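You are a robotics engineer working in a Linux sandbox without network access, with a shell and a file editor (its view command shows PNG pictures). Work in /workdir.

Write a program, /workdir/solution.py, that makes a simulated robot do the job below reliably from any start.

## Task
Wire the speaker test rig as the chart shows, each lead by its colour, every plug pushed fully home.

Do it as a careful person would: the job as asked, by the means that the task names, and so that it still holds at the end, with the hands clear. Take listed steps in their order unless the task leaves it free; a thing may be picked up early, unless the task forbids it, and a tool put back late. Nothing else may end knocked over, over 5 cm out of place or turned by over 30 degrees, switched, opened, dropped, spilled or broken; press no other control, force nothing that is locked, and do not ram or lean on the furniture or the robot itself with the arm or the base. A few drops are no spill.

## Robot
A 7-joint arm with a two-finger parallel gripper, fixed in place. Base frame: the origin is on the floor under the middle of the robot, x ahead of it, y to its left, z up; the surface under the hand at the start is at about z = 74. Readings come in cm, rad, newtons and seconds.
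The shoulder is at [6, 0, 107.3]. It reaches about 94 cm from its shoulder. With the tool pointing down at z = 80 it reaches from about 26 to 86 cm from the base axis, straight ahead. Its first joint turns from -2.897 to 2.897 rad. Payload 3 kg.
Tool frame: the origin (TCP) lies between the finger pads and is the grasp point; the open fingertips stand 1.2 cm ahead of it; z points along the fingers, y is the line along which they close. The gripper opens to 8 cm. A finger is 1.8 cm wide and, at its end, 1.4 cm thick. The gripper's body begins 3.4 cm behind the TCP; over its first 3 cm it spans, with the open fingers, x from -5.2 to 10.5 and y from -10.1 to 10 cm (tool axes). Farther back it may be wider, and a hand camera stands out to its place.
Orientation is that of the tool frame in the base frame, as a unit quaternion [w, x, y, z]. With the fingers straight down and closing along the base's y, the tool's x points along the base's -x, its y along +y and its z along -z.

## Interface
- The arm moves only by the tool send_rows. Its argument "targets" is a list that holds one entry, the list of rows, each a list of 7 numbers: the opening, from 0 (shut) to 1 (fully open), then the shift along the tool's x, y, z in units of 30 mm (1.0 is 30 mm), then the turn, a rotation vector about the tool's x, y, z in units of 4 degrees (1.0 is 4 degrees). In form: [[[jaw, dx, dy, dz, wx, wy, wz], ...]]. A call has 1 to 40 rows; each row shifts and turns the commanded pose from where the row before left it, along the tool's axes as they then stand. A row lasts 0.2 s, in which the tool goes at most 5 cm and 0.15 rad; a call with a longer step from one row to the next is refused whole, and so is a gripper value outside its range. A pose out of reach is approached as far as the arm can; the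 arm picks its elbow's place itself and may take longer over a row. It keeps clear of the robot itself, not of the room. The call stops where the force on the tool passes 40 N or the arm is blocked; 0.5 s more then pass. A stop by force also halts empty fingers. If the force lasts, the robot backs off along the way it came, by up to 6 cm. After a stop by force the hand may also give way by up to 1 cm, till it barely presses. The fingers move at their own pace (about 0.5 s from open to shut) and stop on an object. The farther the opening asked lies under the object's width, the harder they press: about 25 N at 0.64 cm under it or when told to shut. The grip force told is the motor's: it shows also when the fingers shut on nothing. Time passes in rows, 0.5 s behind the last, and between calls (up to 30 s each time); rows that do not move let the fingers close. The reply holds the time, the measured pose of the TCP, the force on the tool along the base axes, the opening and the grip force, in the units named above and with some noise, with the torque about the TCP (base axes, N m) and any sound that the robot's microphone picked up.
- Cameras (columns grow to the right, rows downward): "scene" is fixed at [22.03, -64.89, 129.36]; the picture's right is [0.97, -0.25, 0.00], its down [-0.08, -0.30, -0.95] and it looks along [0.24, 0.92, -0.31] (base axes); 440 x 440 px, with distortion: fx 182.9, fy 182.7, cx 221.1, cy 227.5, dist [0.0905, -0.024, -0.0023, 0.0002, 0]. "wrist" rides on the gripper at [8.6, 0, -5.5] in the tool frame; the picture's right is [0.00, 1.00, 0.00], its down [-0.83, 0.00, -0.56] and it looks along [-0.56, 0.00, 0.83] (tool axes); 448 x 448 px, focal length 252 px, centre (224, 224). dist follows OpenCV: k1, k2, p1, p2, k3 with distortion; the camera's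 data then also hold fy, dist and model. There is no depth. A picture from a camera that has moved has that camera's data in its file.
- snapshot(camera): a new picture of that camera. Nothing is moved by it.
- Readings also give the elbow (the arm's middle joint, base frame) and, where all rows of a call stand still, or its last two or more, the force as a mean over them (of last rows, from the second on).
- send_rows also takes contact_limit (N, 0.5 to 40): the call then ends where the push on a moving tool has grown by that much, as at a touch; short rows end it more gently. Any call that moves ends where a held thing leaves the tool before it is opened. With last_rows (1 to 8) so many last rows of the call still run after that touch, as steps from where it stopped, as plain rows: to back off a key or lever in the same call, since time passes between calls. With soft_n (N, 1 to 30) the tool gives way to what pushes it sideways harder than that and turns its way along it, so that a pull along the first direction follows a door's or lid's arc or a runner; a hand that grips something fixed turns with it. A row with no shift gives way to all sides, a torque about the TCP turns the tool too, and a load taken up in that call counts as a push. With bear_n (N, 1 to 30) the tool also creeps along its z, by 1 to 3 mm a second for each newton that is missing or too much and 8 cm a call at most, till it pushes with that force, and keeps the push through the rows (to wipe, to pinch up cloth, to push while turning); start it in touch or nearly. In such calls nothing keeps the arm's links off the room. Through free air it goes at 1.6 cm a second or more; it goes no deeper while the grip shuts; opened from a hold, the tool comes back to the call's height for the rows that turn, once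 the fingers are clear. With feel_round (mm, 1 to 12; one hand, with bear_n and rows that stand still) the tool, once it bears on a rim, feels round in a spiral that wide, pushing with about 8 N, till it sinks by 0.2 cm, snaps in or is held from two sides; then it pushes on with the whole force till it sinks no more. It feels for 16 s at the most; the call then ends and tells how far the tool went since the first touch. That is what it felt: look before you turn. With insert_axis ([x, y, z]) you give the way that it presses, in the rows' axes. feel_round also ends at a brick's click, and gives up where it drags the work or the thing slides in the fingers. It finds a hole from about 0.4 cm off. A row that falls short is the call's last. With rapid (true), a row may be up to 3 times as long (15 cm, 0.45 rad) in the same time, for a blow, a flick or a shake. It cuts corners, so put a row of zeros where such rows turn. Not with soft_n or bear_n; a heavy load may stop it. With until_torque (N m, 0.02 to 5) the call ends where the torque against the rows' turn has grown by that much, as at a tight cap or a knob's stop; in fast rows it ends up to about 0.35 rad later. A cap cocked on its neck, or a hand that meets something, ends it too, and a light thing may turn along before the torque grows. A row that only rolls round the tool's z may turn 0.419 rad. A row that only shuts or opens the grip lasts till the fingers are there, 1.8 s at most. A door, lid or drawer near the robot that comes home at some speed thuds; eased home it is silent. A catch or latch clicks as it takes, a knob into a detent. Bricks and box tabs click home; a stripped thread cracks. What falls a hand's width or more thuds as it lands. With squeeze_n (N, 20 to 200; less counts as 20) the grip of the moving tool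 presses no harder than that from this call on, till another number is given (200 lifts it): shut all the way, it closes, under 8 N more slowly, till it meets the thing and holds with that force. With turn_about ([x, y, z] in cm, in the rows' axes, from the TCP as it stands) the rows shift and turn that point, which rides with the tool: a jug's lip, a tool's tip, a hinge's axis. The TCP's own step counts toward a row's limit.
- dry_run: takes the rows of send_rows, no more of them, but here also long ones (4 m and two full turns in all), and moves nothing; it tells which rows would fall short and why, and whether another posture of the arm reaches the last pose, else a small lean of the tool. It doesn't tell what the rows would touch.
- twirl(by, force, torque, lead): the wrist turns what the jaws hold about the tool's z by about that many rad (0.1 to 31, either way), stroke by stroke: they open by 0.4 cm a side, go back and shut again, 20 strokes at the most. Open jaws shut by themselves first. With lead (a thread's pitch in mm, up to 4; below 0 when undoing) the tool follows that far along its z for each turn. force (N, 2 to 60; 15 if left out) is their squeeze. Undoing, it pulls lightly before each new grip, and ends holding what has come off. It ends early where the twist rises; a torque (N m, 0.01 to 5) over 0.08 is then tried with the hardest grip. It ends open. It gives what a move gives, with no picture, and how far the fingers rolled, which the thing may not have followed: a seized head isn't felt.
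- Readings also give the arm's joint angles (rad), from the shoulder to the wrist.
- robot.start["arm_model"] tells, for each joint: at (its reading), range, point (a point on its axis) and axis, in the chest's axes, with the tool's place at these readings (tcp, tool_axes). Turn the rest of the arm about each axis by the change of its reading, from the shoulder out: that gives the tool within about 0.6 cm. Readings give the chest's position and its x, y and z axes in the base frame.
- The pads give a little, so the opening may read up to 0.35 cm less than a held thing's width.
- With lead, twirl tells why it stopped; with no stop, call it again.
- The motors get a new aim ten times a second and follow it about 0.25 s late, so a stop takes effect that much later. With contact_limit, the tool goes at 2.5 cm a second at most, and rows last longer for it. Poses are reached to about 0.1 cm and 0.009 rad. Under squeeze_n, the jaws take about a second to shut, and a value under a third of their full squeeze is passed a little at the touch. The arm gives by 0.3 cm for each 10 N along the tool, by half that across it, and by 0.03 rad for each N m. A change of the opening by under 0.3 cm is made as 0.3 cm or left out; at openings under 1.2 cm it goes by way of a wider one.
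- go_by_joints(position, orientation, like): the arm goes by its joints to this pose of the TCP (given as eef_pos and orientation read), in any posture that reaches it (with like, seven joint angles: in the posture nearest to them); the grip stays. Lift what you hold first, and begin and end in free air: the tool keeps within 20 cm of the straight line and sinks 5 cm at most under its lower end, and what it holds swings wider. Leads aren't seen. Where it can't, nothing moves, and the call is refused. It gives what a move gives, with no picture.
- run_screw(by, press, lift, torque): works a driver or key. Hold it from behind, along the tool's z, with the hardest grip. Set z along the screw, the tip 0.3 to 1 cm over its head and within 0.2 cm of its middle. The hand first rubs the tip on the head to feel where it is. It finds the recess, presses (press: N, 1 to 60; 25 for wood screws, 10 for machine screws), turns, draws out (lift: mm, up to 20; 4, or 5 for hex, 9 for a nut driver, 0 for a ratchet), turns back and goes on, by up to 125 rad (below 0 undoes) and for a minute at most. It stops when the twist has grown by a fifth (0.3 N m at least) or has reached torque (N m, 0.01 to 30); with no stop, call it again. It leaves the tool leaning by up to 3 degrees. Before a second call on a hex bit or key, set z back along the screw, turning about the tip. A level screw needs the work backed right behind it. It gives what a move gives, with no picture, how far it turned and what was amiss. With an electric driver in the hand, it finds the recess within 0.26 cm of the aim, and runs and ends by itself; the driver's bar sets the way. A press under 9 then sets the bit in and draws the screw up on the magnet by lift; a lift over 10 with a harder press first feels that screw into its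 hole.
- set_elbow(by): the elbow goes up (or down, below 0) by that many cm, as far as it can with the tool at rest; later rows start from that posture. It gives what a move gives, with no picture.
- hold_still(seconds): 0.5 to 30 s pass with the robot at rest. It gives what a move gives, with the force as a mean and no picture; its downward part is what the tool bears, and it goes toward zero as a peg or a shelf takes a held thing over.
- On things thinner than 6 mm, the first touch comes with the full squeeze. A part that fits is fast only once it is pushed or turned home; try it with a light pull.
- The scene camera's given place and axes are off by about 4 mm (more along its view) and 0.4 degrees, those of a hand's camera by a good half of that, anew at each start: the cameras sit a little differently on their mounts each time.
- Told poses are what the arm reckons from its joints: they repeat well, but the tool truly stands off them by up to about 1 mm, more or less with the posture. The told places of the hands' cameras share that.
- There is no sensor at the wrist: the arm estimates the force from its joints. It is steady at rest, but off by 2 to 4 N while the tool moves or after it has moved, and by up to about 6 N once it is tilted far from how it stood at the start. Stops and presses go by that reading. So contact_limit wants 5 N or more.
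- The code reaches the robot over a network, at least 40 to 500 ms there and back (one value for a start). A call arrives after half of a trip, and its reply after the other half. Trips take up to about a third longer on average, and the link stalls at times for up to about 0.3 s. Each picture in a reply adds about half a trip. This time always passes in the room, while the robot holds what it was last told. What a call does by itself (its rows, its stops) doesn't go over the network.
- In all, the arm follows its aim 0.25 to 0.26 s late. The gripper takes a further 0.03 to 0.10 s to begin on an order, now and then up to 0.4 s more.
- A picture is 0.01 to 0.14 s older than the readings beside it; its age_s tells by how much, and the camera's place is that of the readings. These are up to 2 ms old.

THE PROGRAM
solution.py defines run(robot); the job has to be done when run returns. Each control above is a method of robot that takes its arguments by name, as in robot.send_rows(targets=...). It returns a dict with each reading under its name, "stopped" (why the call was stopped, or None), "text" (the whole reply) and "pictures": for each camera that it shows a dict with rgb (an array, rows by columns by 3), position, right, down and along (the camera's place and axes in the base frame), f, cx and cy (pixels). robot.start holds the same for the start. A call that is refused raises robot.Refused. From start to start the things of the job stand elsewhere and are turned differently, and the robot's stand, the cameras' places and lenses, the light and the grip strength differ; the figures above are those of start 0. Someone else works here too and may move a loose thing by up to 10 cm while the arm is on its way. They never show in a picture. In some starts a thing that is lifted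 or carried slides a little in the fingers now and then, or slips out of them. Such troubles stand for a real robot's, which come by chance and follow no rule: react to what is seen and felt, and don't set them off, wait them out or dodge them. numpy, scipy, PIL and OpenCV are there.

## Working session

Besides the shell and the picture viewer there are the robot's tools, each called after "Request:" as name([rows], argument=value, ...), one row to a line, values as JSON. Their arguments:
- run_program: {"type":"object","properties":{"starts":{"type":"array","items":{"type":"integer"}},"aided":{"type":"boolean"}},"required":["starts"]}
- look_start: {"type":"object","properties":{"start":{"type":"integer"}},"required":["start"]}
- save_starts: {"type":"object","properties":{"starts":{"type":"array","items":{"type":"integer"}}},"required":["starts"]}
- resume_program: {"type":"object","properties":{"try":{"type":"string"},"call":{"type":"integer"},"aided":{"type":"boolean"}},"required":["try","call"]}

Start 0 reads:
time_s: 0.0
eef_pos: [44.74, 2.74, 106.92]
orientation: [0.0, 0.002, 1.0, 0.001]
contact_force: [0.0, 0.0, 0.0]
wrist_torque: [0.0, 0.0, 0.0]
opening: 8.0
grasp_force: 0.0
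joint angles: [0.063, -0.489, 0.005, 2.567, 0.005, 1.063, 0.068]
elbow: [-1.47, -0.4, 139.07]
chest position: [0.0, -0.01, 107.32]
chest axes: [[1.0, 0.0, 0.0], [0.0, 1.0, 0.0], [0.0, 0.0, 1.0]]
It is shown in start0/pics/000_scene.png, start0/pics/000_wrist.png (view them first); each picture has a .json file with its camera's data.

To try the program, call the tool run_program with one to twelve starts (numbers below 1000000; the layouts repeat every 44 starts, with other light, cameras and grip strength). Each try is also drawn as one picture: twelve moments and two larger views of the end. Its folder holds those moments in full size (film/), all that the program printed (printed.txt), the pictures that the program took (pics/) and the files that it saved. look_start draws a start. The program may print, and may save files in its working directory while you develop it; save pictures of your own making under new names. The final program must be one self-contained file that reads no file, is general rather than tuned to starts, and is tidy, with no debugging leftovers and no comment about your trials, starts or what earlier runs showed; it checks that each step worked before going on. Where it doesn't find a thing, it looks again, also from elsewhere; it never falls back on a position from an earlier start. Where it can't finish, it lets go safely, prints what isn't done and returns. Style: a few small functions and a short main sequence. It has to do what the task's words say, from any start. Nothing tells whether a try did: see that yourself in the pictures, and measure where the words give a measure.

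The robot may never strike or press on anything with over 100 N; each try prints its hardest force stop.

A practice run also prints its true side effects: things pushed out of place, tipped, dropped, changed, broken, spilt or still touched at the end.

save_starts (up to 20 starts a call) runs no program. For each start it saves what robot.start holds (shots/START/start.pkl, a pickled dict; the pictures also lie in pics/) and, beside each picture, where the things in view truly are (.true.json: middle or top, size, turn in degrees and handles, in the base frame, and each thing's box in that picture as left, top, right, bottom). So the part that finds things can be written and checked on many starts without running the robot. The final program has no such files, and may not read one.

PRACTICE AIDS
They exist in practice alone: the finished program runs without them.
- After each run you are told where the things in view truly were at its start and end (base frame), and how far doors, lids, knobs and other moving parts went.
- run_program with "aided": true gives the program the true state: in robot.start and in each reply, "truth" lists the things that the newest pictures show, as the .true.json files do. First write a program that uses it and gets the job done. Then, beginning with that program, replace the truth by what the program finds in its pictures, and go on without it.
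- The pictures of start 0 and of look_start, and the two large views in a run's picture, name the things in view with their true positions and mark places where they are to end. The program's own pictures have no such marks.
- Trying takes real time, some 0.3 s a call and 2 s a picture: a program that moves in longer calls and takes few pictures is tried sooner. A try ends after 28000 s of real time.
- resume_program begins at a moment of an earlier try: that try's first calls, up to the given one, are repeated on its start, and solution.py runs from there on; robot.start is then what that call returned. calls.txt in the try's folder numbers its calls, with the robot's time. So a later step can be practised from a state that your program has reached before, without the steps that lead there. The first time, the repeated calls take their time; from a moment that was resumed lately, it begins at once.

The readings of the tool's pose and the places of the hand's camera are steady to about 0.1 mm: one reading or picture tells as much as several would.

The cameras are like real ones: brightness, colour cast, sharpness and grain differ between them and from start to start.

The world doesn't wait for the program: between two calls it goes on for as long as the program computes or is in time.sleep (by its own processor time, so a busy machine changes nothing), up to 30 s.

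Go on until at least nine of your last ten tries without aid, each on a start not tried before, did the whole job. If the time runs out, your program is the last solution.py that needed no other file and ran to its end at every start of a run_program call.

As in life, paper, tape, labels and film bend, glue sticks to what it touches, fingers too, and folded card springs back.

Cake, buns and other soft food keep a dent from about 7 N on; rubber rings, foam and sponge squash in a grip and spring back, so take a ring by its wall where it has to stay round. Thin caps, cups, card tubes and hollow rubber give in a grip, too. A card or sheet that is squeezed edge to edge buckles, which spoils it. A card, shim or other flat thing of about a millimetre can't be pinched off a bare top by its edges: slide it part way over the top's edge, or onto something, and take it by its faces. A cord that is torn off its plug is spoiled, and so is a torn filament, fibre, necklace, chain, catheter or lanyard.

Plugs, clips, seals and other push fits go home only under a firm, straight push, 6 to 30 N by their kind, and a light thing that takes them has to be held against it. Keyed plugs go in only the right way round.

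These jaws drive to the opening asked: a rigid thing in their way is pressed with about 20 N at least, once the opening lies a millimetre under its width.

```bash
cd /workdir; ls -laR . | head -50; cat start0/pics/*.json; nproc; python3 -V; pip list 2>/dev/null | head -50
```

```text
.:
total 16
drwxr-xr-x  4 agent agent 4096 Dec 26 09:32 .
drwxr-xr-x 22 root  root  4096 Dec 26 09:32 ..
drwxr-xr-x  2 agent agent 4096 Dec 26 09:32 pics
drwxr-xr-x  3 agent agent 4096 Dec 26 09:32 start0

./pics:
total 8
drwxr-xr-x 2 agent agent 4096 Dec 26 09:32 .
drwxr-xr-x 4 agent agent 4096 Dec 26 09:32 ..

./start0:
total 12
drwxr-xr-x 3 agent agent 4096 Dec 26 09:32 .
drwxr-xr-x 4 agent agent 4096 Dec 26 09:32 ..
drwxr-xr-x 2 agent agent 4096 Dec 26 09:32 pics

./start0/pics:
total 552
drwxr-xr-x 2 agent agent   4096 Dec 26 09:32 .
drwxr-xr-x 3 agent agent   4096 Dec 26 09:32 ..
-rw-r--r-- 1 agent agent    275 Jan  1  1970 000_scene.json
-rw-r--r-- 1 agent agent 227949 Jan  1  1970 000_scene.png
-rw-r--r-- 1 agent agent    191 Jan  1  1970 000_wrist.json
-rw-r--r-- 1 agent agent 318727 Jan  1  1970 000_wrist.png
{"position": [22.03, -64.89, 129.36], "right": [0.9687, -0.2484, 0.0], "down": [-0.0764, -0.2979, -0.9515], "along": [0.2363, 0.9217, -0.3075], "f": 182.9, "cx": 221.1, "cy": 227.5, "fy": 182.7, "dist": [0.0905, -0.024, -0.0023, 0.0002, 0], "model": "radial", "age_s": 0.046}{"position": [36.24, 2.7, 112.45], "right": [0.0008, 1.0, 0.0028], "down": [0.8262, -0.0023, 0.5633], "along": [0.5633, 0.0018, -0.8262], "f": 251.8, "cx": 224.0, "cy": 224.0, "age_s": 0.028}2
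Python 3.13.15
```

View /workdir/start0/pics/000_scene.png

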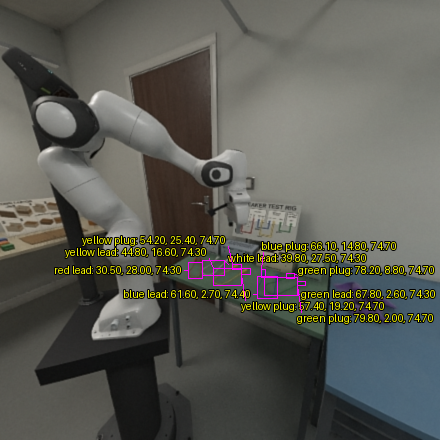

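View /workdir/start0/pics/000_wrist.png

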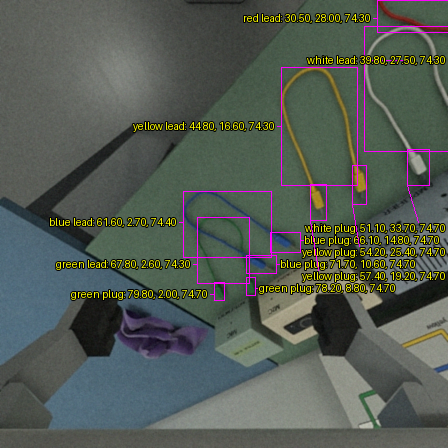

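Request:
save_starts(starts=[0,1,2,3,4,5,6,7,8,9,10,11,12,13,14,15,16,17,18,19])

```text
shots/0: start.pkl, pics/000_scene.true.json, pics/000_wrist.true.json
shots/1: start.pkl, pics/000_scene.true.json, pics/000_wrist.true.json
shots/2: start.pkl, pics/000_scene.true.json, pics/000_wrist.true.json
shots/3: start.pkl, pics/000_scene.true.json, pics/000_wrist.true.json
shots/4: start.pkl, pics/000_scene.true.json, pics/000_wrist.true.json
shots/5: start.pkl, pics/000_scene.true.json, pics/000_wrist.true.json
shots/6: start.pkl, pics/000_scene.true.json, pics/000_wrist.true.json
shots/7: start.pkl, pics/000_scene.true.json, pics/000_wrist.true.json
shots/8: start.pkl, pics/000_scene.true.json, pics/000_wrist.true.json
shots/9: start.pkl, pics/000_scene.true.json, pics/000_wrist.true.json
shots/10: start.pkl, pics/000_scene.true.json, pics/000_wrist.true.json
shots/11: start.pkl, pics/000_scene.true.json, pics/000_wrist.true.json
shots/12: start.pkl, pics/000_scene.true.json, pics/000_wrist.true.json
shots/13: start.pkl, pics/000_scene.true.json, pics/000_wrist.true.json
shots/14: start.pkl, pics/000_scene.true.json, pics/000_wrist.true.json
shots/15: start.pkl, pics/000_scene.true.json, pics/000_wrist.true.json
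shots/16: start.pkl, pics/000_scene.true.json, pics/000_wrist.true.json
shots/17: start.pkl, pics/000_scene.true.json, pics/000_wrist.true.json
shots/18: start.pkl, pics/000_scene.true.json, pics/000_wrist.true.json
shots/19: start.pkl, pics/000_scene.true.json, pics/000_wrist.true.json
```

Request:
look_start(start=1)

```text
time_s: 0.0
eef_pos: [39.27, -10.24, 108.04]
orientation: [0.0, 0.0, 1.0, 0.0]
contact_force: [0.0, 0.0, 0.0]
wrist_torque: [0.0, 0.0, 0.0]
opening: 8.01
grasp_force: 0.0
joint angles: [-0.281, -0.641, -0.016, 2.649, -0.01, 1.133, -0.29]
elbow: [-5.82, 3.31, 137.59]
chest position: [-0.01, 0.0, 107.3]
chest axes: [[1.0, 0.0, 0.0], [0.0, 1.0, 0.0], [0.0, 0.0, 1.0]]
pictures: runs/002_start1/pics/000_scene.png, runs/002_start1/pics/000_wrist.png
```

```bash
cd /workdir; ls -R shots/0 runs; cat shots/0/pics/000_scene.true.json; echo; cat shots/0/pics/000_wrist.true.json; python3 -c "
import pickle
d=pickle.load(open('shots/0/start.pkl','rb'))
for k,v in d.items():
    if k=='pictures':
        for c,p in v.items(): print(c,{a:(b if a!='rgb' else b.shape) for a,b in p.items()})
    else: print(k,v)
"; python3 -c "import cv2,scipy,numpy,PIL;print(cv2.__version__,scipy.__version__,numpy.__version__,PIL.__version__)"; python3 -c "import torch" ; python3 -c "import sklearn"; python3 -c "import matplotlib"; which gcc g++; free -g
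```

```text
runs:
002_start1

runs/002_start1:
pics

runs/002_start1/pics:
000_scene.json
000_scene.png
000_wrist.json
000_wrist.png

shots/0:
pics
start.pkl

shots/0/pics:
000_scene.json
000_scene.png
000_scene.true.json
000_wrist.json
000_wrist.png
000_wrist.true.json
{"time_s": 0.0, "things": [{"name": "white lead", "centre": [39.8, 27.5, 74.3], "corners": [[33.6, 25.0, 74.2], [36.6, 21.3, 74.2], [48.5, 31.3, 74.7], [43.8, 36.0, 74.7]], "top_z": 74.7, "box": [202, 260, 224, 275]}, {"name": "white plug", "centre": [51.1, 33.7, 74.7], "size": [1.4, 1.4, 7.6], "yaw": -48.0, "tilt": 90, "foot_top_z": [74.0, 75.4]}, {"name": "red lead", "centre": [30.5, 28.0, 74.3], "corners": [[27.1, 21.9, 74.2], [31.1, 20.9, 74.2], [34.5, 36.1, 74.7], [30.8, 36.9, 74.7]], "top_z": 74.7, "box": [188, 262, 202, 278]}, {"name": "blue lead", "centre": [61.6, 2.7, 74.4], "corners": [[55.6, -0.3, 74.2], [60.0, -4.0, 74.5], [69.6, 7.6, 74.7], [64.0, 11.8, 74.7]], "top_z": 74.7, "box": [257, 276, 277, 298]}, {"name": "blue plug", "centre": [66.1, 14.8, 74.7], "size": [1.4, 1.4, 7.6], "yaw": -36.0, "tilt": 90, "foot_top_z": [74.0, 75.4], "box": [261, 269, 265, 277]}, {"name": "blue plug", "centre": [71.7, 10.6, 74.7], "size": [1.4, 1.4, 7.6], "yaw": -36.0, "tilt": 90, "foot_top_z": [74.0, 75.4]}, {"name": "yellow lead", "centre": [44.8, 16.6, 74.3], "corners": [[40.4, 11.2, 74.2], [54.2, 17.6, 74.7], [51.0, 23.8, 74.7], [37.9, 15.6, 74.2]], "top_z": 74.7, "box": [213, 268, 241, 285]}, {"name": "yellow plug", "centre": [54.2, 25.4, 74.7], "size": [1.4, 1.4, 7.6], "yaw": -63.0, "tilt": 90, "foot_top_z": [74.0, 75.4], "box": [232, 264, 241, 269]}, {"name": "yellow plug", "centre": [57.4, 19.2, 74.7], "size": [1.4, 1.4, 7.6], "yaw": -63.0, "tilt": 90, "foot_top_z": [74.0, 75.4], "box": [241, 268, 250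, 274]}, {"name": "green lead", "centre": [67.8, 2.6, 74.3], "corners": [[62.2, -1.3, 74.2], [77.1, 1.2, 74.7], [75.5, 8.0, 74.7], [61.5, 4.1, 74.2]], "top_z": 74.7, "box": [264, 277, 297, 295]}, {"name": "green plug", "centre": [78.2, 8.8, 74.7], "size": [1.4, 1.4, 6.0], "yaw": -75.0, "tilt": 90, "foot_top_z": [74.0, 75.4], "box": [286, 273, 294, 278]}, {"name": "green plug", "centre": [79.8, 2.0, 74.7], "size": [1.4, 1.4, 6.0], "yaw": -74.0, "tilt": 90, "foot_top_z": [74.0, 75.4], "box": [297, 281, 305, 285]}]}
{"time_s": 0.0, "things": [{"name": "white lead", "centre": [39.8, 27.5, 74.3], "corners": [[33.6, 25.0, 74.2], [36.6, 21.3, 74.2], [48.5, 31.3, 74.7], [43.8, 36.0, 74.7]], "top_z": 74.7, "box": [364, 26, 448, 151]}, {"name": "white plug", "centre": [51.1, 33.7, 74.7], "size": [1.4, 1.4, 7.6], "yaw": -48.0, "tilt": 90, "foot_top_z": [74.0, 75.4], "box": [407, 149, 429, 185]}, {"name": "red lead", "centre": [30.5, 28.0, 74.3], "corners": [[27.1, 21.9, 74.2], [31.1, 20.9, 74.2], [34.5, 36.1, 74.7], [30.8, 36.9, 74.7]], "top_z": 74.7, "box": [377, 0, 448, 32]}, {"name": "blue lead", "centre": [61.6, 2.7, 74.4], "corners": [[55.6, -0.3, 74.2], [60.0, -4.0, 74.5], [69.6, 7.6, 74.7], [64.0, 11.8, 74.7]], "top_z": 74.7, "box": [183, 191, 271, 257]}, {"name": "blue plug", "centre": [66.1, 14.8, 74.7], "size": [1.4, 1.4, 7.6], "yaw": -36.0, "tilt": 90, "foot_top_z": [74.0, 75.4], "box": [270, 232, 300, 252]}, {"name": "blue plug", "centre": [71.7, 10.6, 74.7], "size": [1.4, 1.4, 7.6], "yaw": -36.0, "tilt": 90, "foot_top_z": [74.0, 75.4], "box": [246, 255, 276, 273]}, {"name": "yellow lead", "centre": [44.8, 16.6, 74.3], "corners": [[40.4, 11.2, 74.2], [54.2, 17.6, 74.7], [51.0, 23.8, 74.7], [37.9, 15.6, 74.2]], "top_z": 74.7, "box": [281, 67, 357, 185]}, {"name": "yellow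 plug", "centre": [54.2, 25.4, 74.7], "size": [1.4, 1.4, 7.6], "yaw": -63.0, "tilt": 90, "foot_top_z": [74.0, 75.4], "box": [352, 165, 366, 204]}, {"name": "yellow plug", "centre": [57.4, 19.2, 74.7], "size": [1.4, 1.4, 7.6], "yaw": -63.0, "tilt": 90, "foot_top_z": [74.0, 75.4], "box": [310, 184, 326, 220]}, {"name": "green lead", "centre": [67.8, 2.6, 74.3], "corners": [[62.2, -1.3, 74.2], [77.1, 1.2, 74.7], [75.5, 8.0, 74.7], [61.5, 4.1, 74.2]], "top_z": 74.7, "box": [197, 217, 249, 283]}, {"name": "green plug", "centre": [78.2, 8.8, 74.7], "size": [1.4, 1.4, 6.0], "yaw": -75.0, "tilt": 90, "foot_top_z": [74.0, 75.4], "box": [246, 277, 255, 295]}, {"name": "green plug", "centre": [79.8, 2.0, 74.7], "size": [1.4, 1.4, 6.0], "yaw": -74.0, "tilt": 90, "foot_top_z": [74.0, 75.4], "box": [214, 282, 224, 300]}]}stopped None
text time_s: 0.0
eef_pos: [44.74, 2.74, 106.92]
orientation: [0.0, 0.002, 1.0, 0.001]
contact_force: [0.0, 0.0, 0.0]
wrist_torque: [0.0, 0.0, 0.0]
opening: 8.0
grasp_force: 0.0
joint angles: [0.063, -0.489, 0.005, 2.567, 0.005, 1.063, 0.068]
elbow: [-1.47, -0.4, 139.07]
chest position: [0.0, -0.01, 107.32]
chest axes: [[1.0, 0.0, 0.0], [0.0, 1.0, 0.0], [0.0, 0.0, 1.0]]
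time_s 0.0
eef_pos [44.74, 2.74, 106.92]
orientation [0.0, 0.002, 1.0, 0.001]
contact_force [0.0, 0.0, 0.0]
wrist_torque [0.0, 0.0, 0.0]
opening 8.0
grasp_force 0.0
joint angles [0.063, -0.489, 0.005, 2.567, 0.005, 1.063, 0.068]
elbow [-1.47, -0.4, 139.07]
chest position [0.0, -0.01, 107.32]
chest axes [[1.0, 0.0, 0.0], [0.0, 1.0, 0.0], [0.0, 0.0, 1.0]]
scene {'position': array([ 22.03, -64.89, 129.36]), 'right': array([ 0.9687, -0.2484,  0.    ]), 'down': array([-0.0764, -0.2979, -0.9515]), 'along': array([ 0.2363,  0.9217, -0.3075]), 'f': 182.9, 'cx': 221.1, 'cy': 227.5, 'fy': 182.7, 'dist': array([ 0.0905, -0.024 , -0.0023,  0.0002,  0.    ]), 'model': 'radial', 'age_s': 0.046, 'rgb': (440, 440, 3)}
wrist {'position': array([ 36.24,   2.7 , 112.45]), 'right': array([8.0e-04, 1.0e+00, 2.8e-03]), 'down': array([ 0.8262, -0.0023,  0.5633]), 'along': array([ 0.5633,  0.0018, -0.8262]), 'f': 251.8, 'cx': 224.0, 'cy': 224.0, 'age_s': 0.028, 'rgb': (448, 448, 3)}
arm_model {'at': [0.06353, -0.48869, 0.00576, 2.56686, 0.00576, 1.06308, 0.06842], 'range': [[-2.86234, 2.86234], [-1.72788, 1.72788], [-2.86234, 2.86234], [0.10472, 3.03687], [-2.86234, 2.86234], [-0.57596, 3.12414], [-3.64774, 2.07694]], 'point': [[6.0, 0.0, 0.0], [6.0, 0.0, 0.0], [-8.8, -0.94, 27.9], [-1.54, -0.43, 31.77], [35.95, 2.11, 20.33], [35.95, 2.11, 20.33], [44.73, 2.72, 9.63]], 'axis': [[0.0, 0.0, 1.0], [-0.0635, 0.998, 0.0], [-0.4685, -0.0298, 0.883], [-0.0686, 0.9976, -0.0027], [0.8721, 0.0586, -0.4859], [-0.0658, 0.9978, 0.0024], [0.0002, 0.0024, -1.0]], 'slides': [False, False, False, False, False, False, False], 'tcp': [44.73, 2.74, -0.37], 'tool_axes': [[-1.0, 0.0026, -0.0002], [0.0026, 1.0, 0.0024], [0.0002, 0.0024, -1.0]]}
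4.12.0 1.16.1 2.3.5 12.3.0
               total        used        free      shared  buff/cache   available
Mem:               3           0           3           0           0           3
Swap:              0           0           0Traceback (most recent call last):
  File "<string>", line 1, in <module>
    import torch
ModuleNotFoundError: No module named 'torch'
Traceback (most recent call last):
  File "<string>", line 1, in <module>
    import sklearn
ModuleNotFoundError: No module named 'sklearn'
Traceback (most recent call last):
  File "<string>", line 1, in <module>
    import matplotlib
ModuleNotFoundError: No module named 'matplotlib'
which: no gcc in (/usr/local/sbin:/usr/local/bin:/usr/sbin:/usr/bin:/sbin:/bin)
which: no g++ in (/usr/local/sbin:/usr/local/bin:/usr/sbin:/usr/bin:/sbin:/bin)
```

View /workdir/runs/002_start1/pics/000_scene.png

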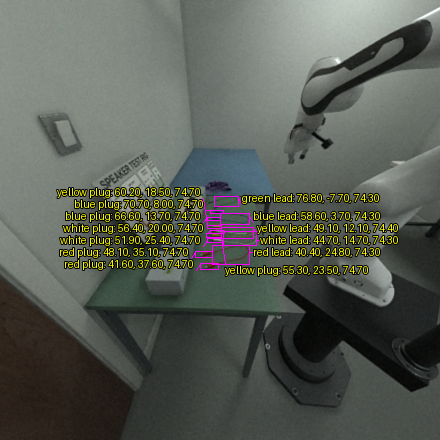

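View /workdir/runs/002_start1/pics/000_wrist.png

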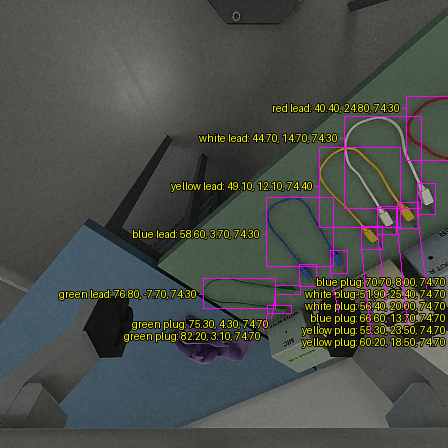

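```bash
cd /workdir; mkdir -p v tools; cat > tools/mont.py <<'E'
import sys,cv2,numpy as np
def mont(ims,cols,scale=1.0,labels=None):
    ims=[cv2.resize(i,None,fx=scale,fy=scale,interpolation=cv2.INTER_CUBIC if scale>1 else cv2.INTER_AREA) for i in ims]
    h=max(i.shape[0] for i in ims);w=max(i.shape[1] for i in ims)
    rows=(len(ims)+cols-1)//cols
    o=np.zeros((rows*h,cols*w,3),np.uint8)
    for k,i in enumerate(ims):
        i=i.copy()
        if i.ndim==2:i=cv2.cvtColor(i,cv2.COLOR_GRAY2BGR)
        if labels: cv2.putText(i,str(labels[k]),(4,16),0,0.5,(0,255,255),1)
        o[k//cols*h:k//cols*h+i.shape[0],k%cols*w:k%cols*w+i.shape[1]]=i
    return o
if __name__=='__main__':
    out,cols,scale=sys.argv[1],int(sys.argv[2]),float(sys.argv[3])
    cv2.imwrite(out,mont([cv2.imread(f) for f in sys.argv[4:]],cols,scale,[f[-28:] for f in sys.argv[4:]]))
E
python3 - <<'E'
import pickle,cv2,sys
sys.path.insert(0,'tools')
from mont import mont
for c in ['scene','wrist']:
    ims=[pickle.load(open(f'shots/{s}/start.pkl','rb'))['pictures'][c]['rgb'][...,::-1] for s in range(12)]
    cv2.imwrite(f'v/{c}.png',mont(ims,4,1,list(range(12))))
E
```

```text
(no output)
```

View /workdir/v/scene.png

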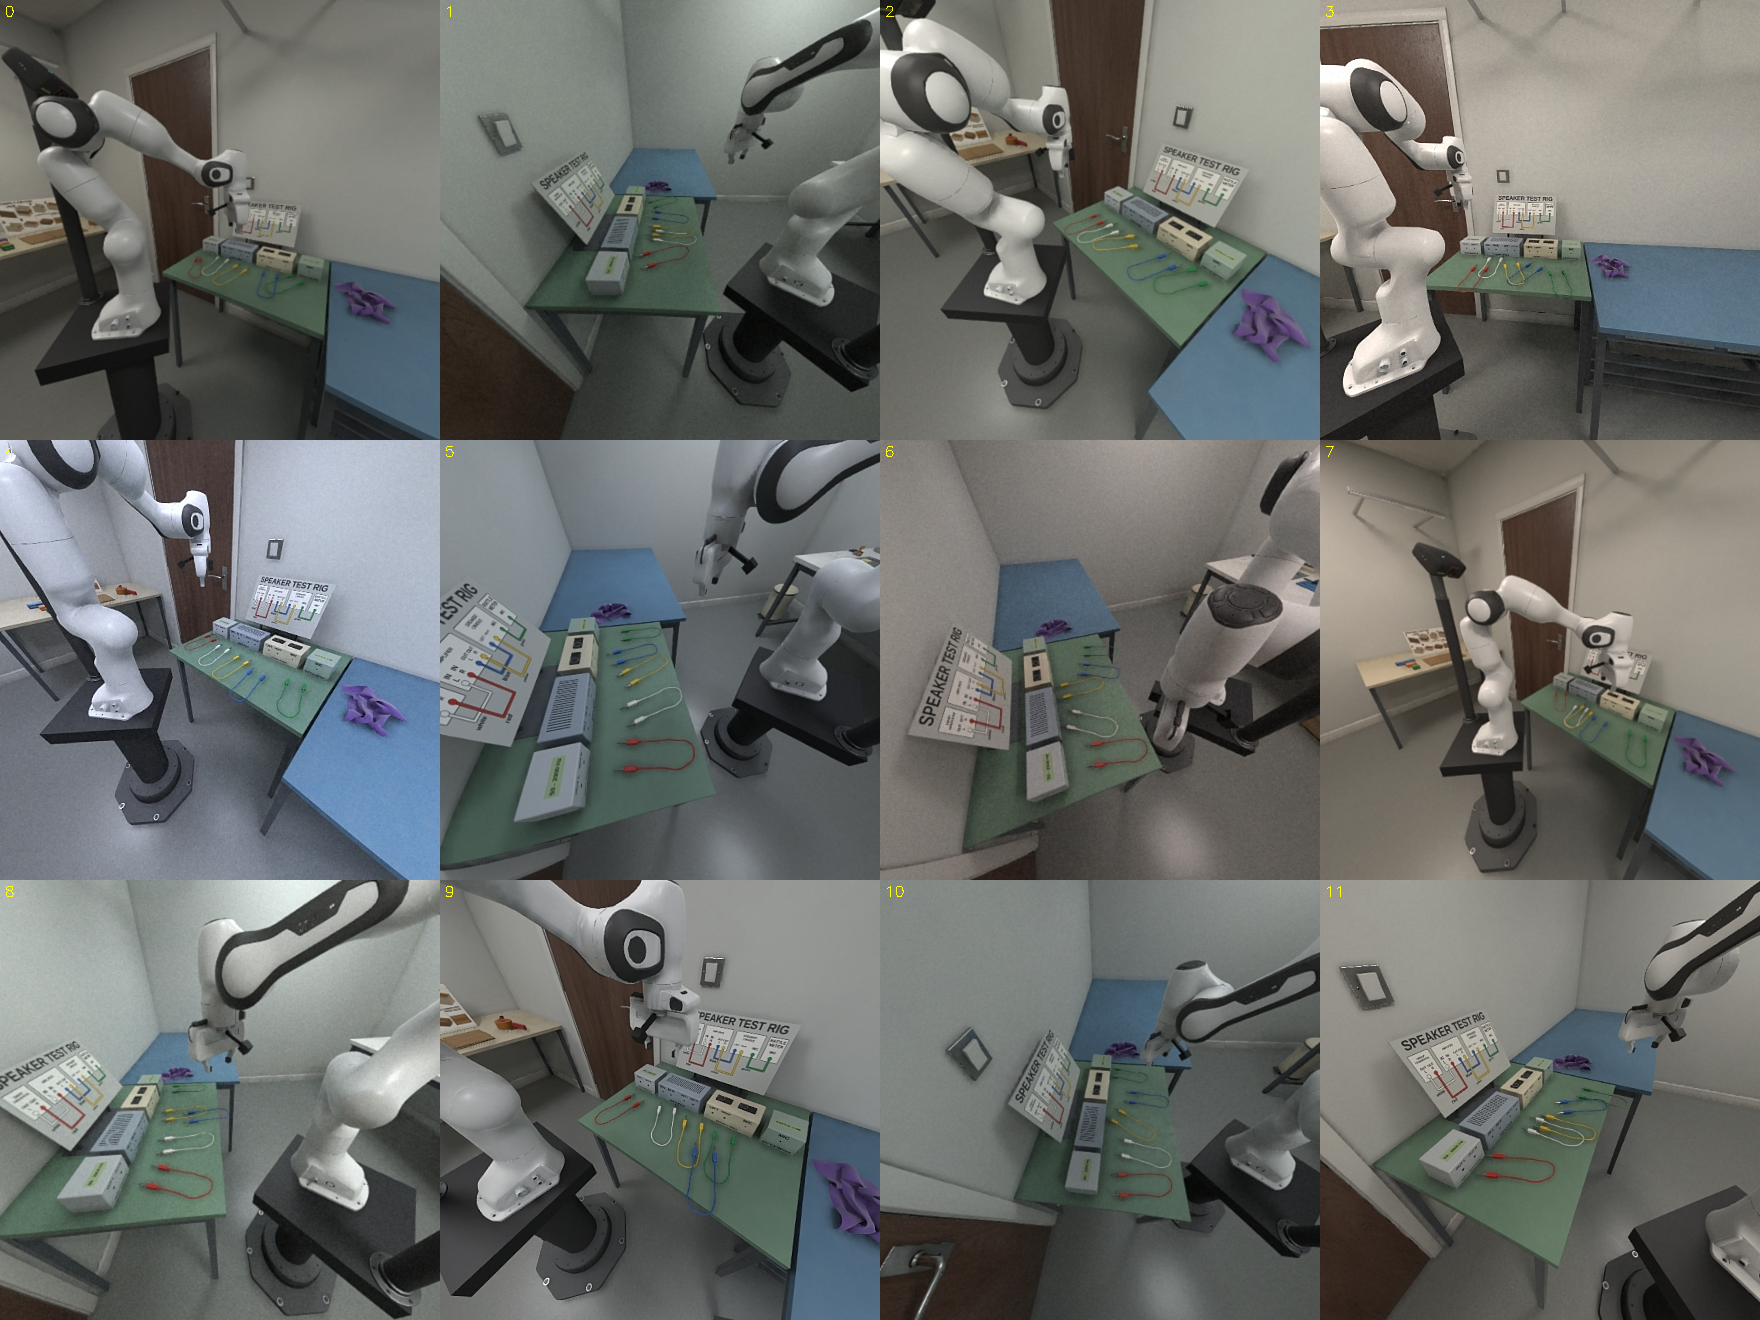

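View /workdir/v/wrist.png

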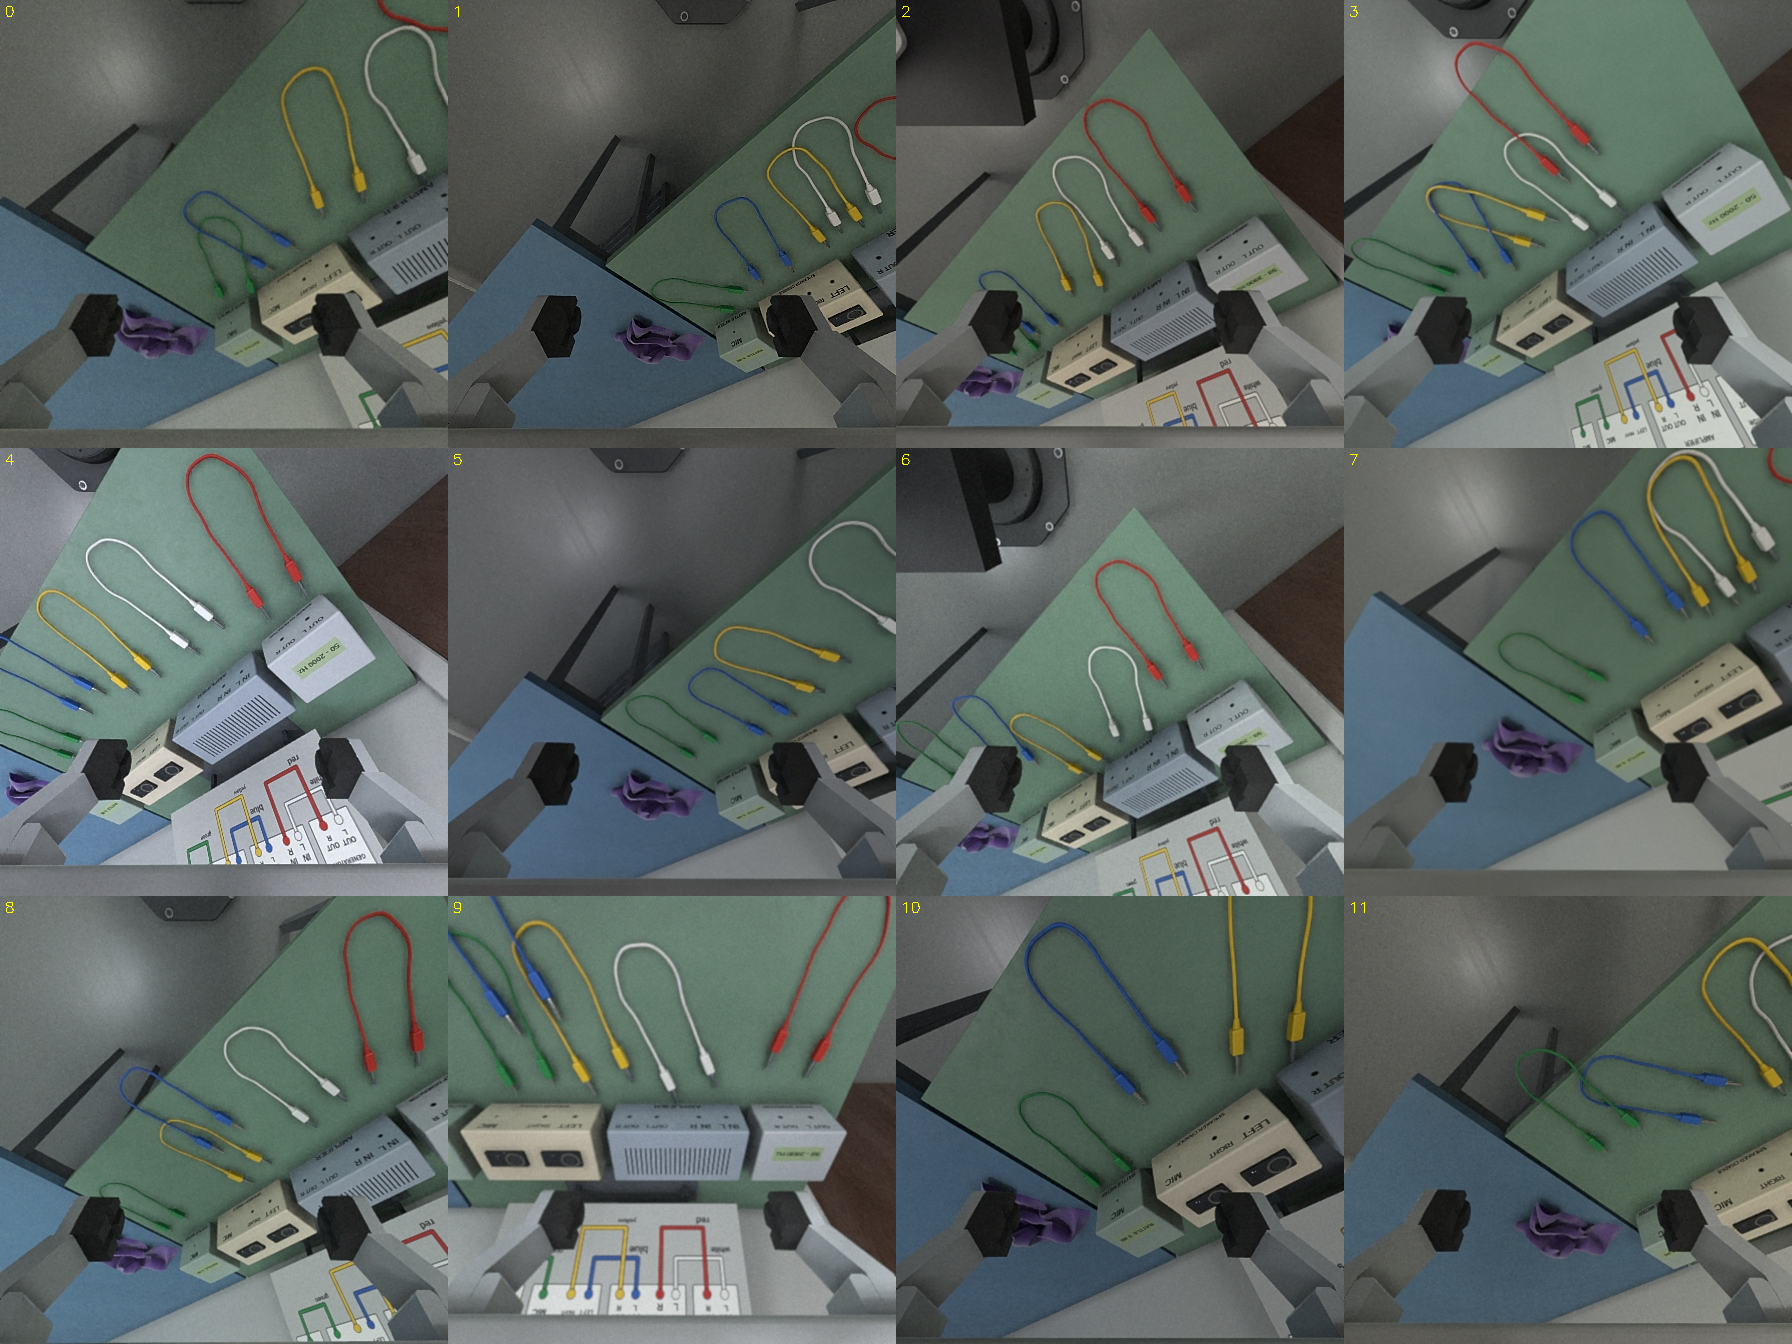

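Request:
save_starts(starts=[20,21,22,23,24,25,26,27,28,29,30,31,32,33,34,35,36,37,38,39])

```text
shots/20: start.pkl, pics/000_scene.true.json, pics/000_wrist.true.json
shots/21: start.pkl, pics/000_scene.true.json, pics/000_wrist.true.json
shots/22: start.pkl, pics/000_scene.true.json, pics/000_wrist.true.json
shots/23: start.pkl, pics/000_scene.true.json, pics/000_wrist.true.json
shots/24: start.pkl, pics/000_scene.true.json, pics/000_wrist.true.json
shots/25: start.pkl, pics/000_scene.true.json, pics/000_wrist.true.json
shots/26: start.pkl, pics/000_scene.true.json, pics/000_wrist.true.json
shots/27: start.pkl, pics/000_scene.true.json, pics/000_wrist.true.json
shots/28: start.pkl, pics/000_scene.true.json, pics/000_wrist.true.json
shots/29: start.pkl, pics/000_scene.true.json, pics/000_wrist.true.json
shots/30: start.pkl, pics/000_scene.true.json, pics/000_wrist.true.json
shots/31: start.pkl, pics/000_scene.true.json, pics/000_wrist.true.json
shots/32: start.pkl, pics/000_scene.true.json, pics/000_wrist.true.json
shots/33: start.pkl, pics/000_scene.true.json, pics/000_wrist.true.json
shots/34: start.pkl, pics/000_scene.true.json, pics/000_wrist.true.json
shots/35: start.pkl, pics/000_scene.true.json, pics/000_wrist.true.json
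shots/36: start.pkl, pics/000_scene.true.json, pics/000_wrist.true.json
shots/37: start.pkl, pics/000_scene.true.json, pics/000_wrist.true.json
shots/38: start.pkl, pics/000_scene.true.json, pics/000_wrist.true.json
shots/39: start.pkl, pics/000_scene.true.json, pics/000_wrist.true.json
```

Request:
save_starts(starts=[40,41,42,43,44,45,46,47])

```text
shots/40: start.pkl, pics/000_scene.true.json, pics/000_wrist.true.json
shots/41: start.pkl, pics/000_scene.true.json, pics/000_wrist.true.json
shots/42: start.pkl, pics/000_scene.true.json, pics/000_wrist.true.json
shots/43: start.pkl, pics/000_scene.true.json, pics/000_wrist.true.json
shots/44: start.pkl, pics/000_scene.true.json, pics/000_wrist.true.json
shots/45: start.pkl, pics/000_scene.true.json, pics/000_wrist.true.json
shots/46: start.pkl, pics/000_scene.true.json, pics/000_wrist.true.json
shots/47: start.pkl, pics/000_scene.true.json, pics/000_wrist.true.json
```

```bash
cd /workdir; python3 - <<'E'
import pickle,cv2,sys,json,collections
sys.path.insert(0,'tools')
from mont import mont
names=collections.Counter()
for s in range(48):
    for c in ['scene','wrist']:
        for t in json.load(open(f'shots/{s}/pics/000_{c}.true.json'))['things']: names[t['name']]+=1
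    d=pickle.load(open(f'shots/{s}/start.pkl','rb'))
    print(s,d['eef_pos'],d['orientation'],d['chest position'],d['pictures']['wrist']['f'],d['pictures']['wrist'].get('dist'),d['pictures']['scene']['position'],d['pictures']['scene']['f'])
print(names)
for k,r in enumerate([range(12,32),range(32,48)]):
    ims=[pickle.load(open(f'shots/{s}/start.pkl','rb'))['pictures']['wrist']['rgb'][...,::-1] for s in r]
    cv2.imwrite(f'v/wrist{k}.png',mont(ims,5 if k==0 else 4,0.85,list(r)))
E
```

```text
0 [44.74, 2.74, 106.92] [0.0, 0.002, 1.0, 0.001] [0.0, -0.01, 107.32] 251.8 None [ 22.03 -64.89 129.36] 182.9
1 [39.27, -10.24, 108.04] [0.0, 0.0, 1.0, 0.0] [-0.01, 0.0, 107.3] 251.8 None [  5.07  64.93 129.31] 169.9
2 [16.02, 35.18, 106.43] [0.0, 0.0, 1.0, 0.0] [0.01, 0.02, 107.3] 251.8 None [ 39.99 -49.91 145.31] 215.3
3 [34.71, 33.89, 109.53] [0.0, 0.0, 1.0, -0.001] [0.01, -0.0, 107.29] 251.8 None [  5.07 -64.91 129.35] 206.9
4 [34.64, 43.44, 109.81] [0.0, 0.0, 1.0, 0.0] [-0.02, 0.0, 107.32] 251.8 None [ 40.01 -49.9  129.31] 172.8
5 [39.36, 11.6, 106.25] [-0.001, 0.0, 1.0, 0.0] [0.02, -0.0, 107.29] 251.8 None [ 22.04  64.93 129.3 ] 164.3
6 [16.32, 40.59, 106.39] [0.0, 0.0, 1.0, 0.0] [0.01, 0.02, 107.29] 251.8 None [ 22.04  64.93 145.55] 169.5
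7 [53.91, -4.72, 109.41] [-0.001, 0.0, 1.0, 0.0] [-0.01, -0.01, 107.31] 251.8 None [ 22.02 -64.58 145.19] 166.1
8 [39.31, 11.72, 108.27] [0.0, 0.0, 1.0, 0.0] [0.01, -0.0, 107.28] 251.8 None [  5.07  49.92 129.31] 172.4
9 [44.89, -21.88, 107.27] [-0.001, 0.0, 1.0, 0.0] [-0.0, -0.01, 107.3] 251.8 None [  5.07 -49.95 129.3 ] 173.3
10 [51.17, 11.79, 101.31] [0.0, 0.001, 1.0, 0.0] [0.02, -0.0, 107.27] 251.8 None [ 22.06  64.95 145.29] 166.4
11 [53.76, -3.19, 102.74] [0.0, 0.0, 1.0, 0.0] [0.01, -0.0, 107.29] 251.8 None [  5.09  49.96 129.32] 198.2
12 [47.09, 11.67, 103.58] [0.0, 0.0, 1.0, 0.0] [-0.01, -0.02, 107.3] 251.8 None [ 22.03  64.92 129.3 ] 176.4
13 [41.33, -8.77, 111.06] [0.0, -0.001, 1.0, 0.0] [0.0, 0.01, 107.3] 251.8 None [ 22.02  49.89 129.34] 179.7
14 [44.45, 1.56, 103.06] [0.0, 0.0, 1.0, 0.0] [-0.01, -0.0, 107.3] 251.8 None [  5.08 -49.96 129.31] 193.3
15 [38.42, 2.97, 109.83] [0.0, 0.001, 1.0, 0.0] [-0.0, 0.0, 107.31] 251.8 None [  5.06  64.93 129.32] 189.6
16 [40.75, 8.41, 104.2] [-0.001, -0.002, 1.0, 0.0] [0.02, -0.01, 107.3] 251.8 None [ 22.04 -49.9  129.35] 171.5
17 [33.87, -17.28, 110.42] [0.0, -0.001, 1.0, -0.001] [-0.01, -0.01, 107.29] 251.8 None [  5.06  64.93 145.31] 185.3
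18 [31.21, 37.15, 110.02] [0.0, 0.0, 1.0, 0.0] [-0.01, 0.01, 107.31] 251.8 None [ 22.01 -64.89 145.33] 210.7
19 [29.62, 38.15, 101.7] [0.0, -0.001, 1.0, 0.0] [0.01, -0.01, 107.29] 251.8 None [ 22.06 -49.91 129.32] 222.1
20 [40.07, 27.45, 103.63] [0.001, 0.0, 1.0, 0.001] [-0.01, 0.0, 107.3] 251.8 None [ 40.01 -49.92 145.3 ] 209.6
21 [49.09, 5.45, 107.19] [0.0, 0.0, 1.0, 0.0] [-0.02, 0.01, 107.31] 251.8 None [  5.05  64.89 129.36] 216.5
22 [37.84, -2.84, 112.1] [0.0, 0.001, 1.0, 0.001] [0.03, 0.0, 107.3] 251.8 None [ 40.01 -64.89 129.33] 172.6
23 [42.17, 2.29, 110.52] [0.0, 0.001, 1.0, 0.0] [-0.0, -0.01, 107.29] 251.8 None [ 22.07 -49.89 145.14] 161.8
24 [36.14, -29.6, 107.52] [0.0, 0.0, 1.0, 0.001] [0.01, -0.0, 107.3] 251.8 None [ 22.04  49.89 129.33] 191.5
25 [32.19, -36.3, 111.95] [0.0, 0.0, 1.0, 0.0] [0.0, 0.01, 107.29] 251.8 None [  5.01  64.89 145.33] 184.7
26 [47.99, -19.4, 103.53] [0.001, 0.0, 1.0, 0.0] [0.02, 0.01, 107.31] 251.8 None [ 40.02  64.91 129.31] 192.0
27 [40.36, 7.45, 110.8] [0.0, 0.0, 1.0, 0.0] [0.01, -0.0, 107.28] 251.8 None [  5.08  49.95 129.31] 196.1
28 [24.21, 43.79, 101.28] [0.0, 0.0, 1.0, 0.0] [-0.0, 0.01, 107.3] 251.8 None [ 40.03 -64.91 145.31] 190.0
29 [43.65, -9.92, 112.14] [0.003, 0.002, 1.0, 0.003] [0.01, 0.0, 107.3] 251.8 None [ 22.04 -64.9  129.32] 172.6
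30 [37.89, 23.91, 109.69] [0.0, 0.001, 1.0, 0.0] [-0.01, 0.02, 107.29] 251.8 None [ 22.03  64.92 129.3 ] 165.4
31 [41.22, 11.57, 102.14] [0.0, 0.0, 1.0, 0.0] [-0.0, -0.01, 107.29] 251.8 None [ 22.06  49.96 129.3 ] 194.6
32 [47.85, 8.37, 106.32] [0.001, 0.001, 1.0, 0.001] [0.01, -0.01, 107.31] 251.8 None [ 22.04  49.94 129.29] 161.5
33 [40.99, 17.21, 108.47] [0.0, 0.0, 1.0, 0.0] [0.0, 0.0, 107.3] 251.8 None [ 22.1  -49.91 129.24] 161.5
34 [46.03, -0.35, 104.06] [0.0, 0.0, 1.0, 0.0] [-0.0, -0.0, 107.3] 251.8 None [  5.08 -49.93 129.33] 182.3
35 [38.43, 31.53, 103.01] [0.0, -0.001, 1.0, 0.0] [-0.01, 0.01, 107.29] 251.8 None [  5.05  64.92 129.3 ] 183.2
36 [32.71, 43.77, 106.44] [0.0, 0.0, 1.0, 0.0] [0.0, -0.01, 107.3] 251.8 None [ 40.   -49.9  145.31] 195.8
37 [17.92, 47.83, 103.98] [0.0, -0.001, 1.0, 0.0] [-0.0, -0.01, 107.3] 251.8 None [ 39.95  64.95 129.28] 163.4
38 [52.03, -9.34, 109.04] [0.0, -0.001, 1.0, 0.0] [0.01, 0.0, 107.31] 251.8 None [ 22.03 -49.46 129.  ] 175.7
39 [42.46, 2.05, 108.67] [0.001, -0.002, 1.0, -0.001] [0.02, 0.01, 107.3] 251.8 None [ 22.04  49.95 145.29] 191.5
40 [54.78, -5.29, 103.79] [0.0, 0.0, 1.0, 0.0] [-0.0, 0.01, 107.29] 251.8 None [  5.08 -49.95 129.31] 167.6
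41 [31.16, 46.51, 108.71] [0.0, 0.0, 1.0, 0.0] [0.0, -0.0, 107.3] 251.8 None [ 40.02 -49.88 129.34] 208.4
42 [41.23, -17.87, 107.97] [0.001, -0.001, 1.0, 0.0] [0.01, 0.01, 107.3] 251.8 None [ 40.02  49.92 145.29] 182.1
43 [40.91, 26.06, 105.03] [-0.001, 0.0, 1.0, 0.0] [0.0, -0.01, 107.29] 251.8 None [ 40.03 -64.91 145.31] 195.4
44 [23.49, 30.39, 101.32] [0.0, 0.0, 1.0, 0.0] [-0.01, -0.02, 107.31] 251.8 None [ 22.03 -64.91 145.3 ] 217.1
45 [39.79, 10.26, 106.35] [0.001, -0.002, 1.0, -0.001] [-0.02, 0.0, 107.31] 251.8 None [  5.09 -64.92 145.35] 180.3
46 [29.87, 38.22, 111.48] [0.0, 0.0, 1.0, 0.0] [-0.01, 0.01, 107.3] 251.8 None [ 22.05  64.92 129.3 ] 173.6
47 [36.06, 42.83, 107.31] [0.0, 0.0, 1.0, 0.0] [-0.0, -0.0, 107.29] 251.8 None [  5.07  64.92 129.34] 183.7
Counter({'blue plug': 192, 'yellow plug': 192, 'green plug': 180, 'white plug': 178, 'red plug': 172, 'white lead': 96, 'red lead': 96, 'blue lead': 96, 'yellow lead': 96, 'green lead': 96})
```

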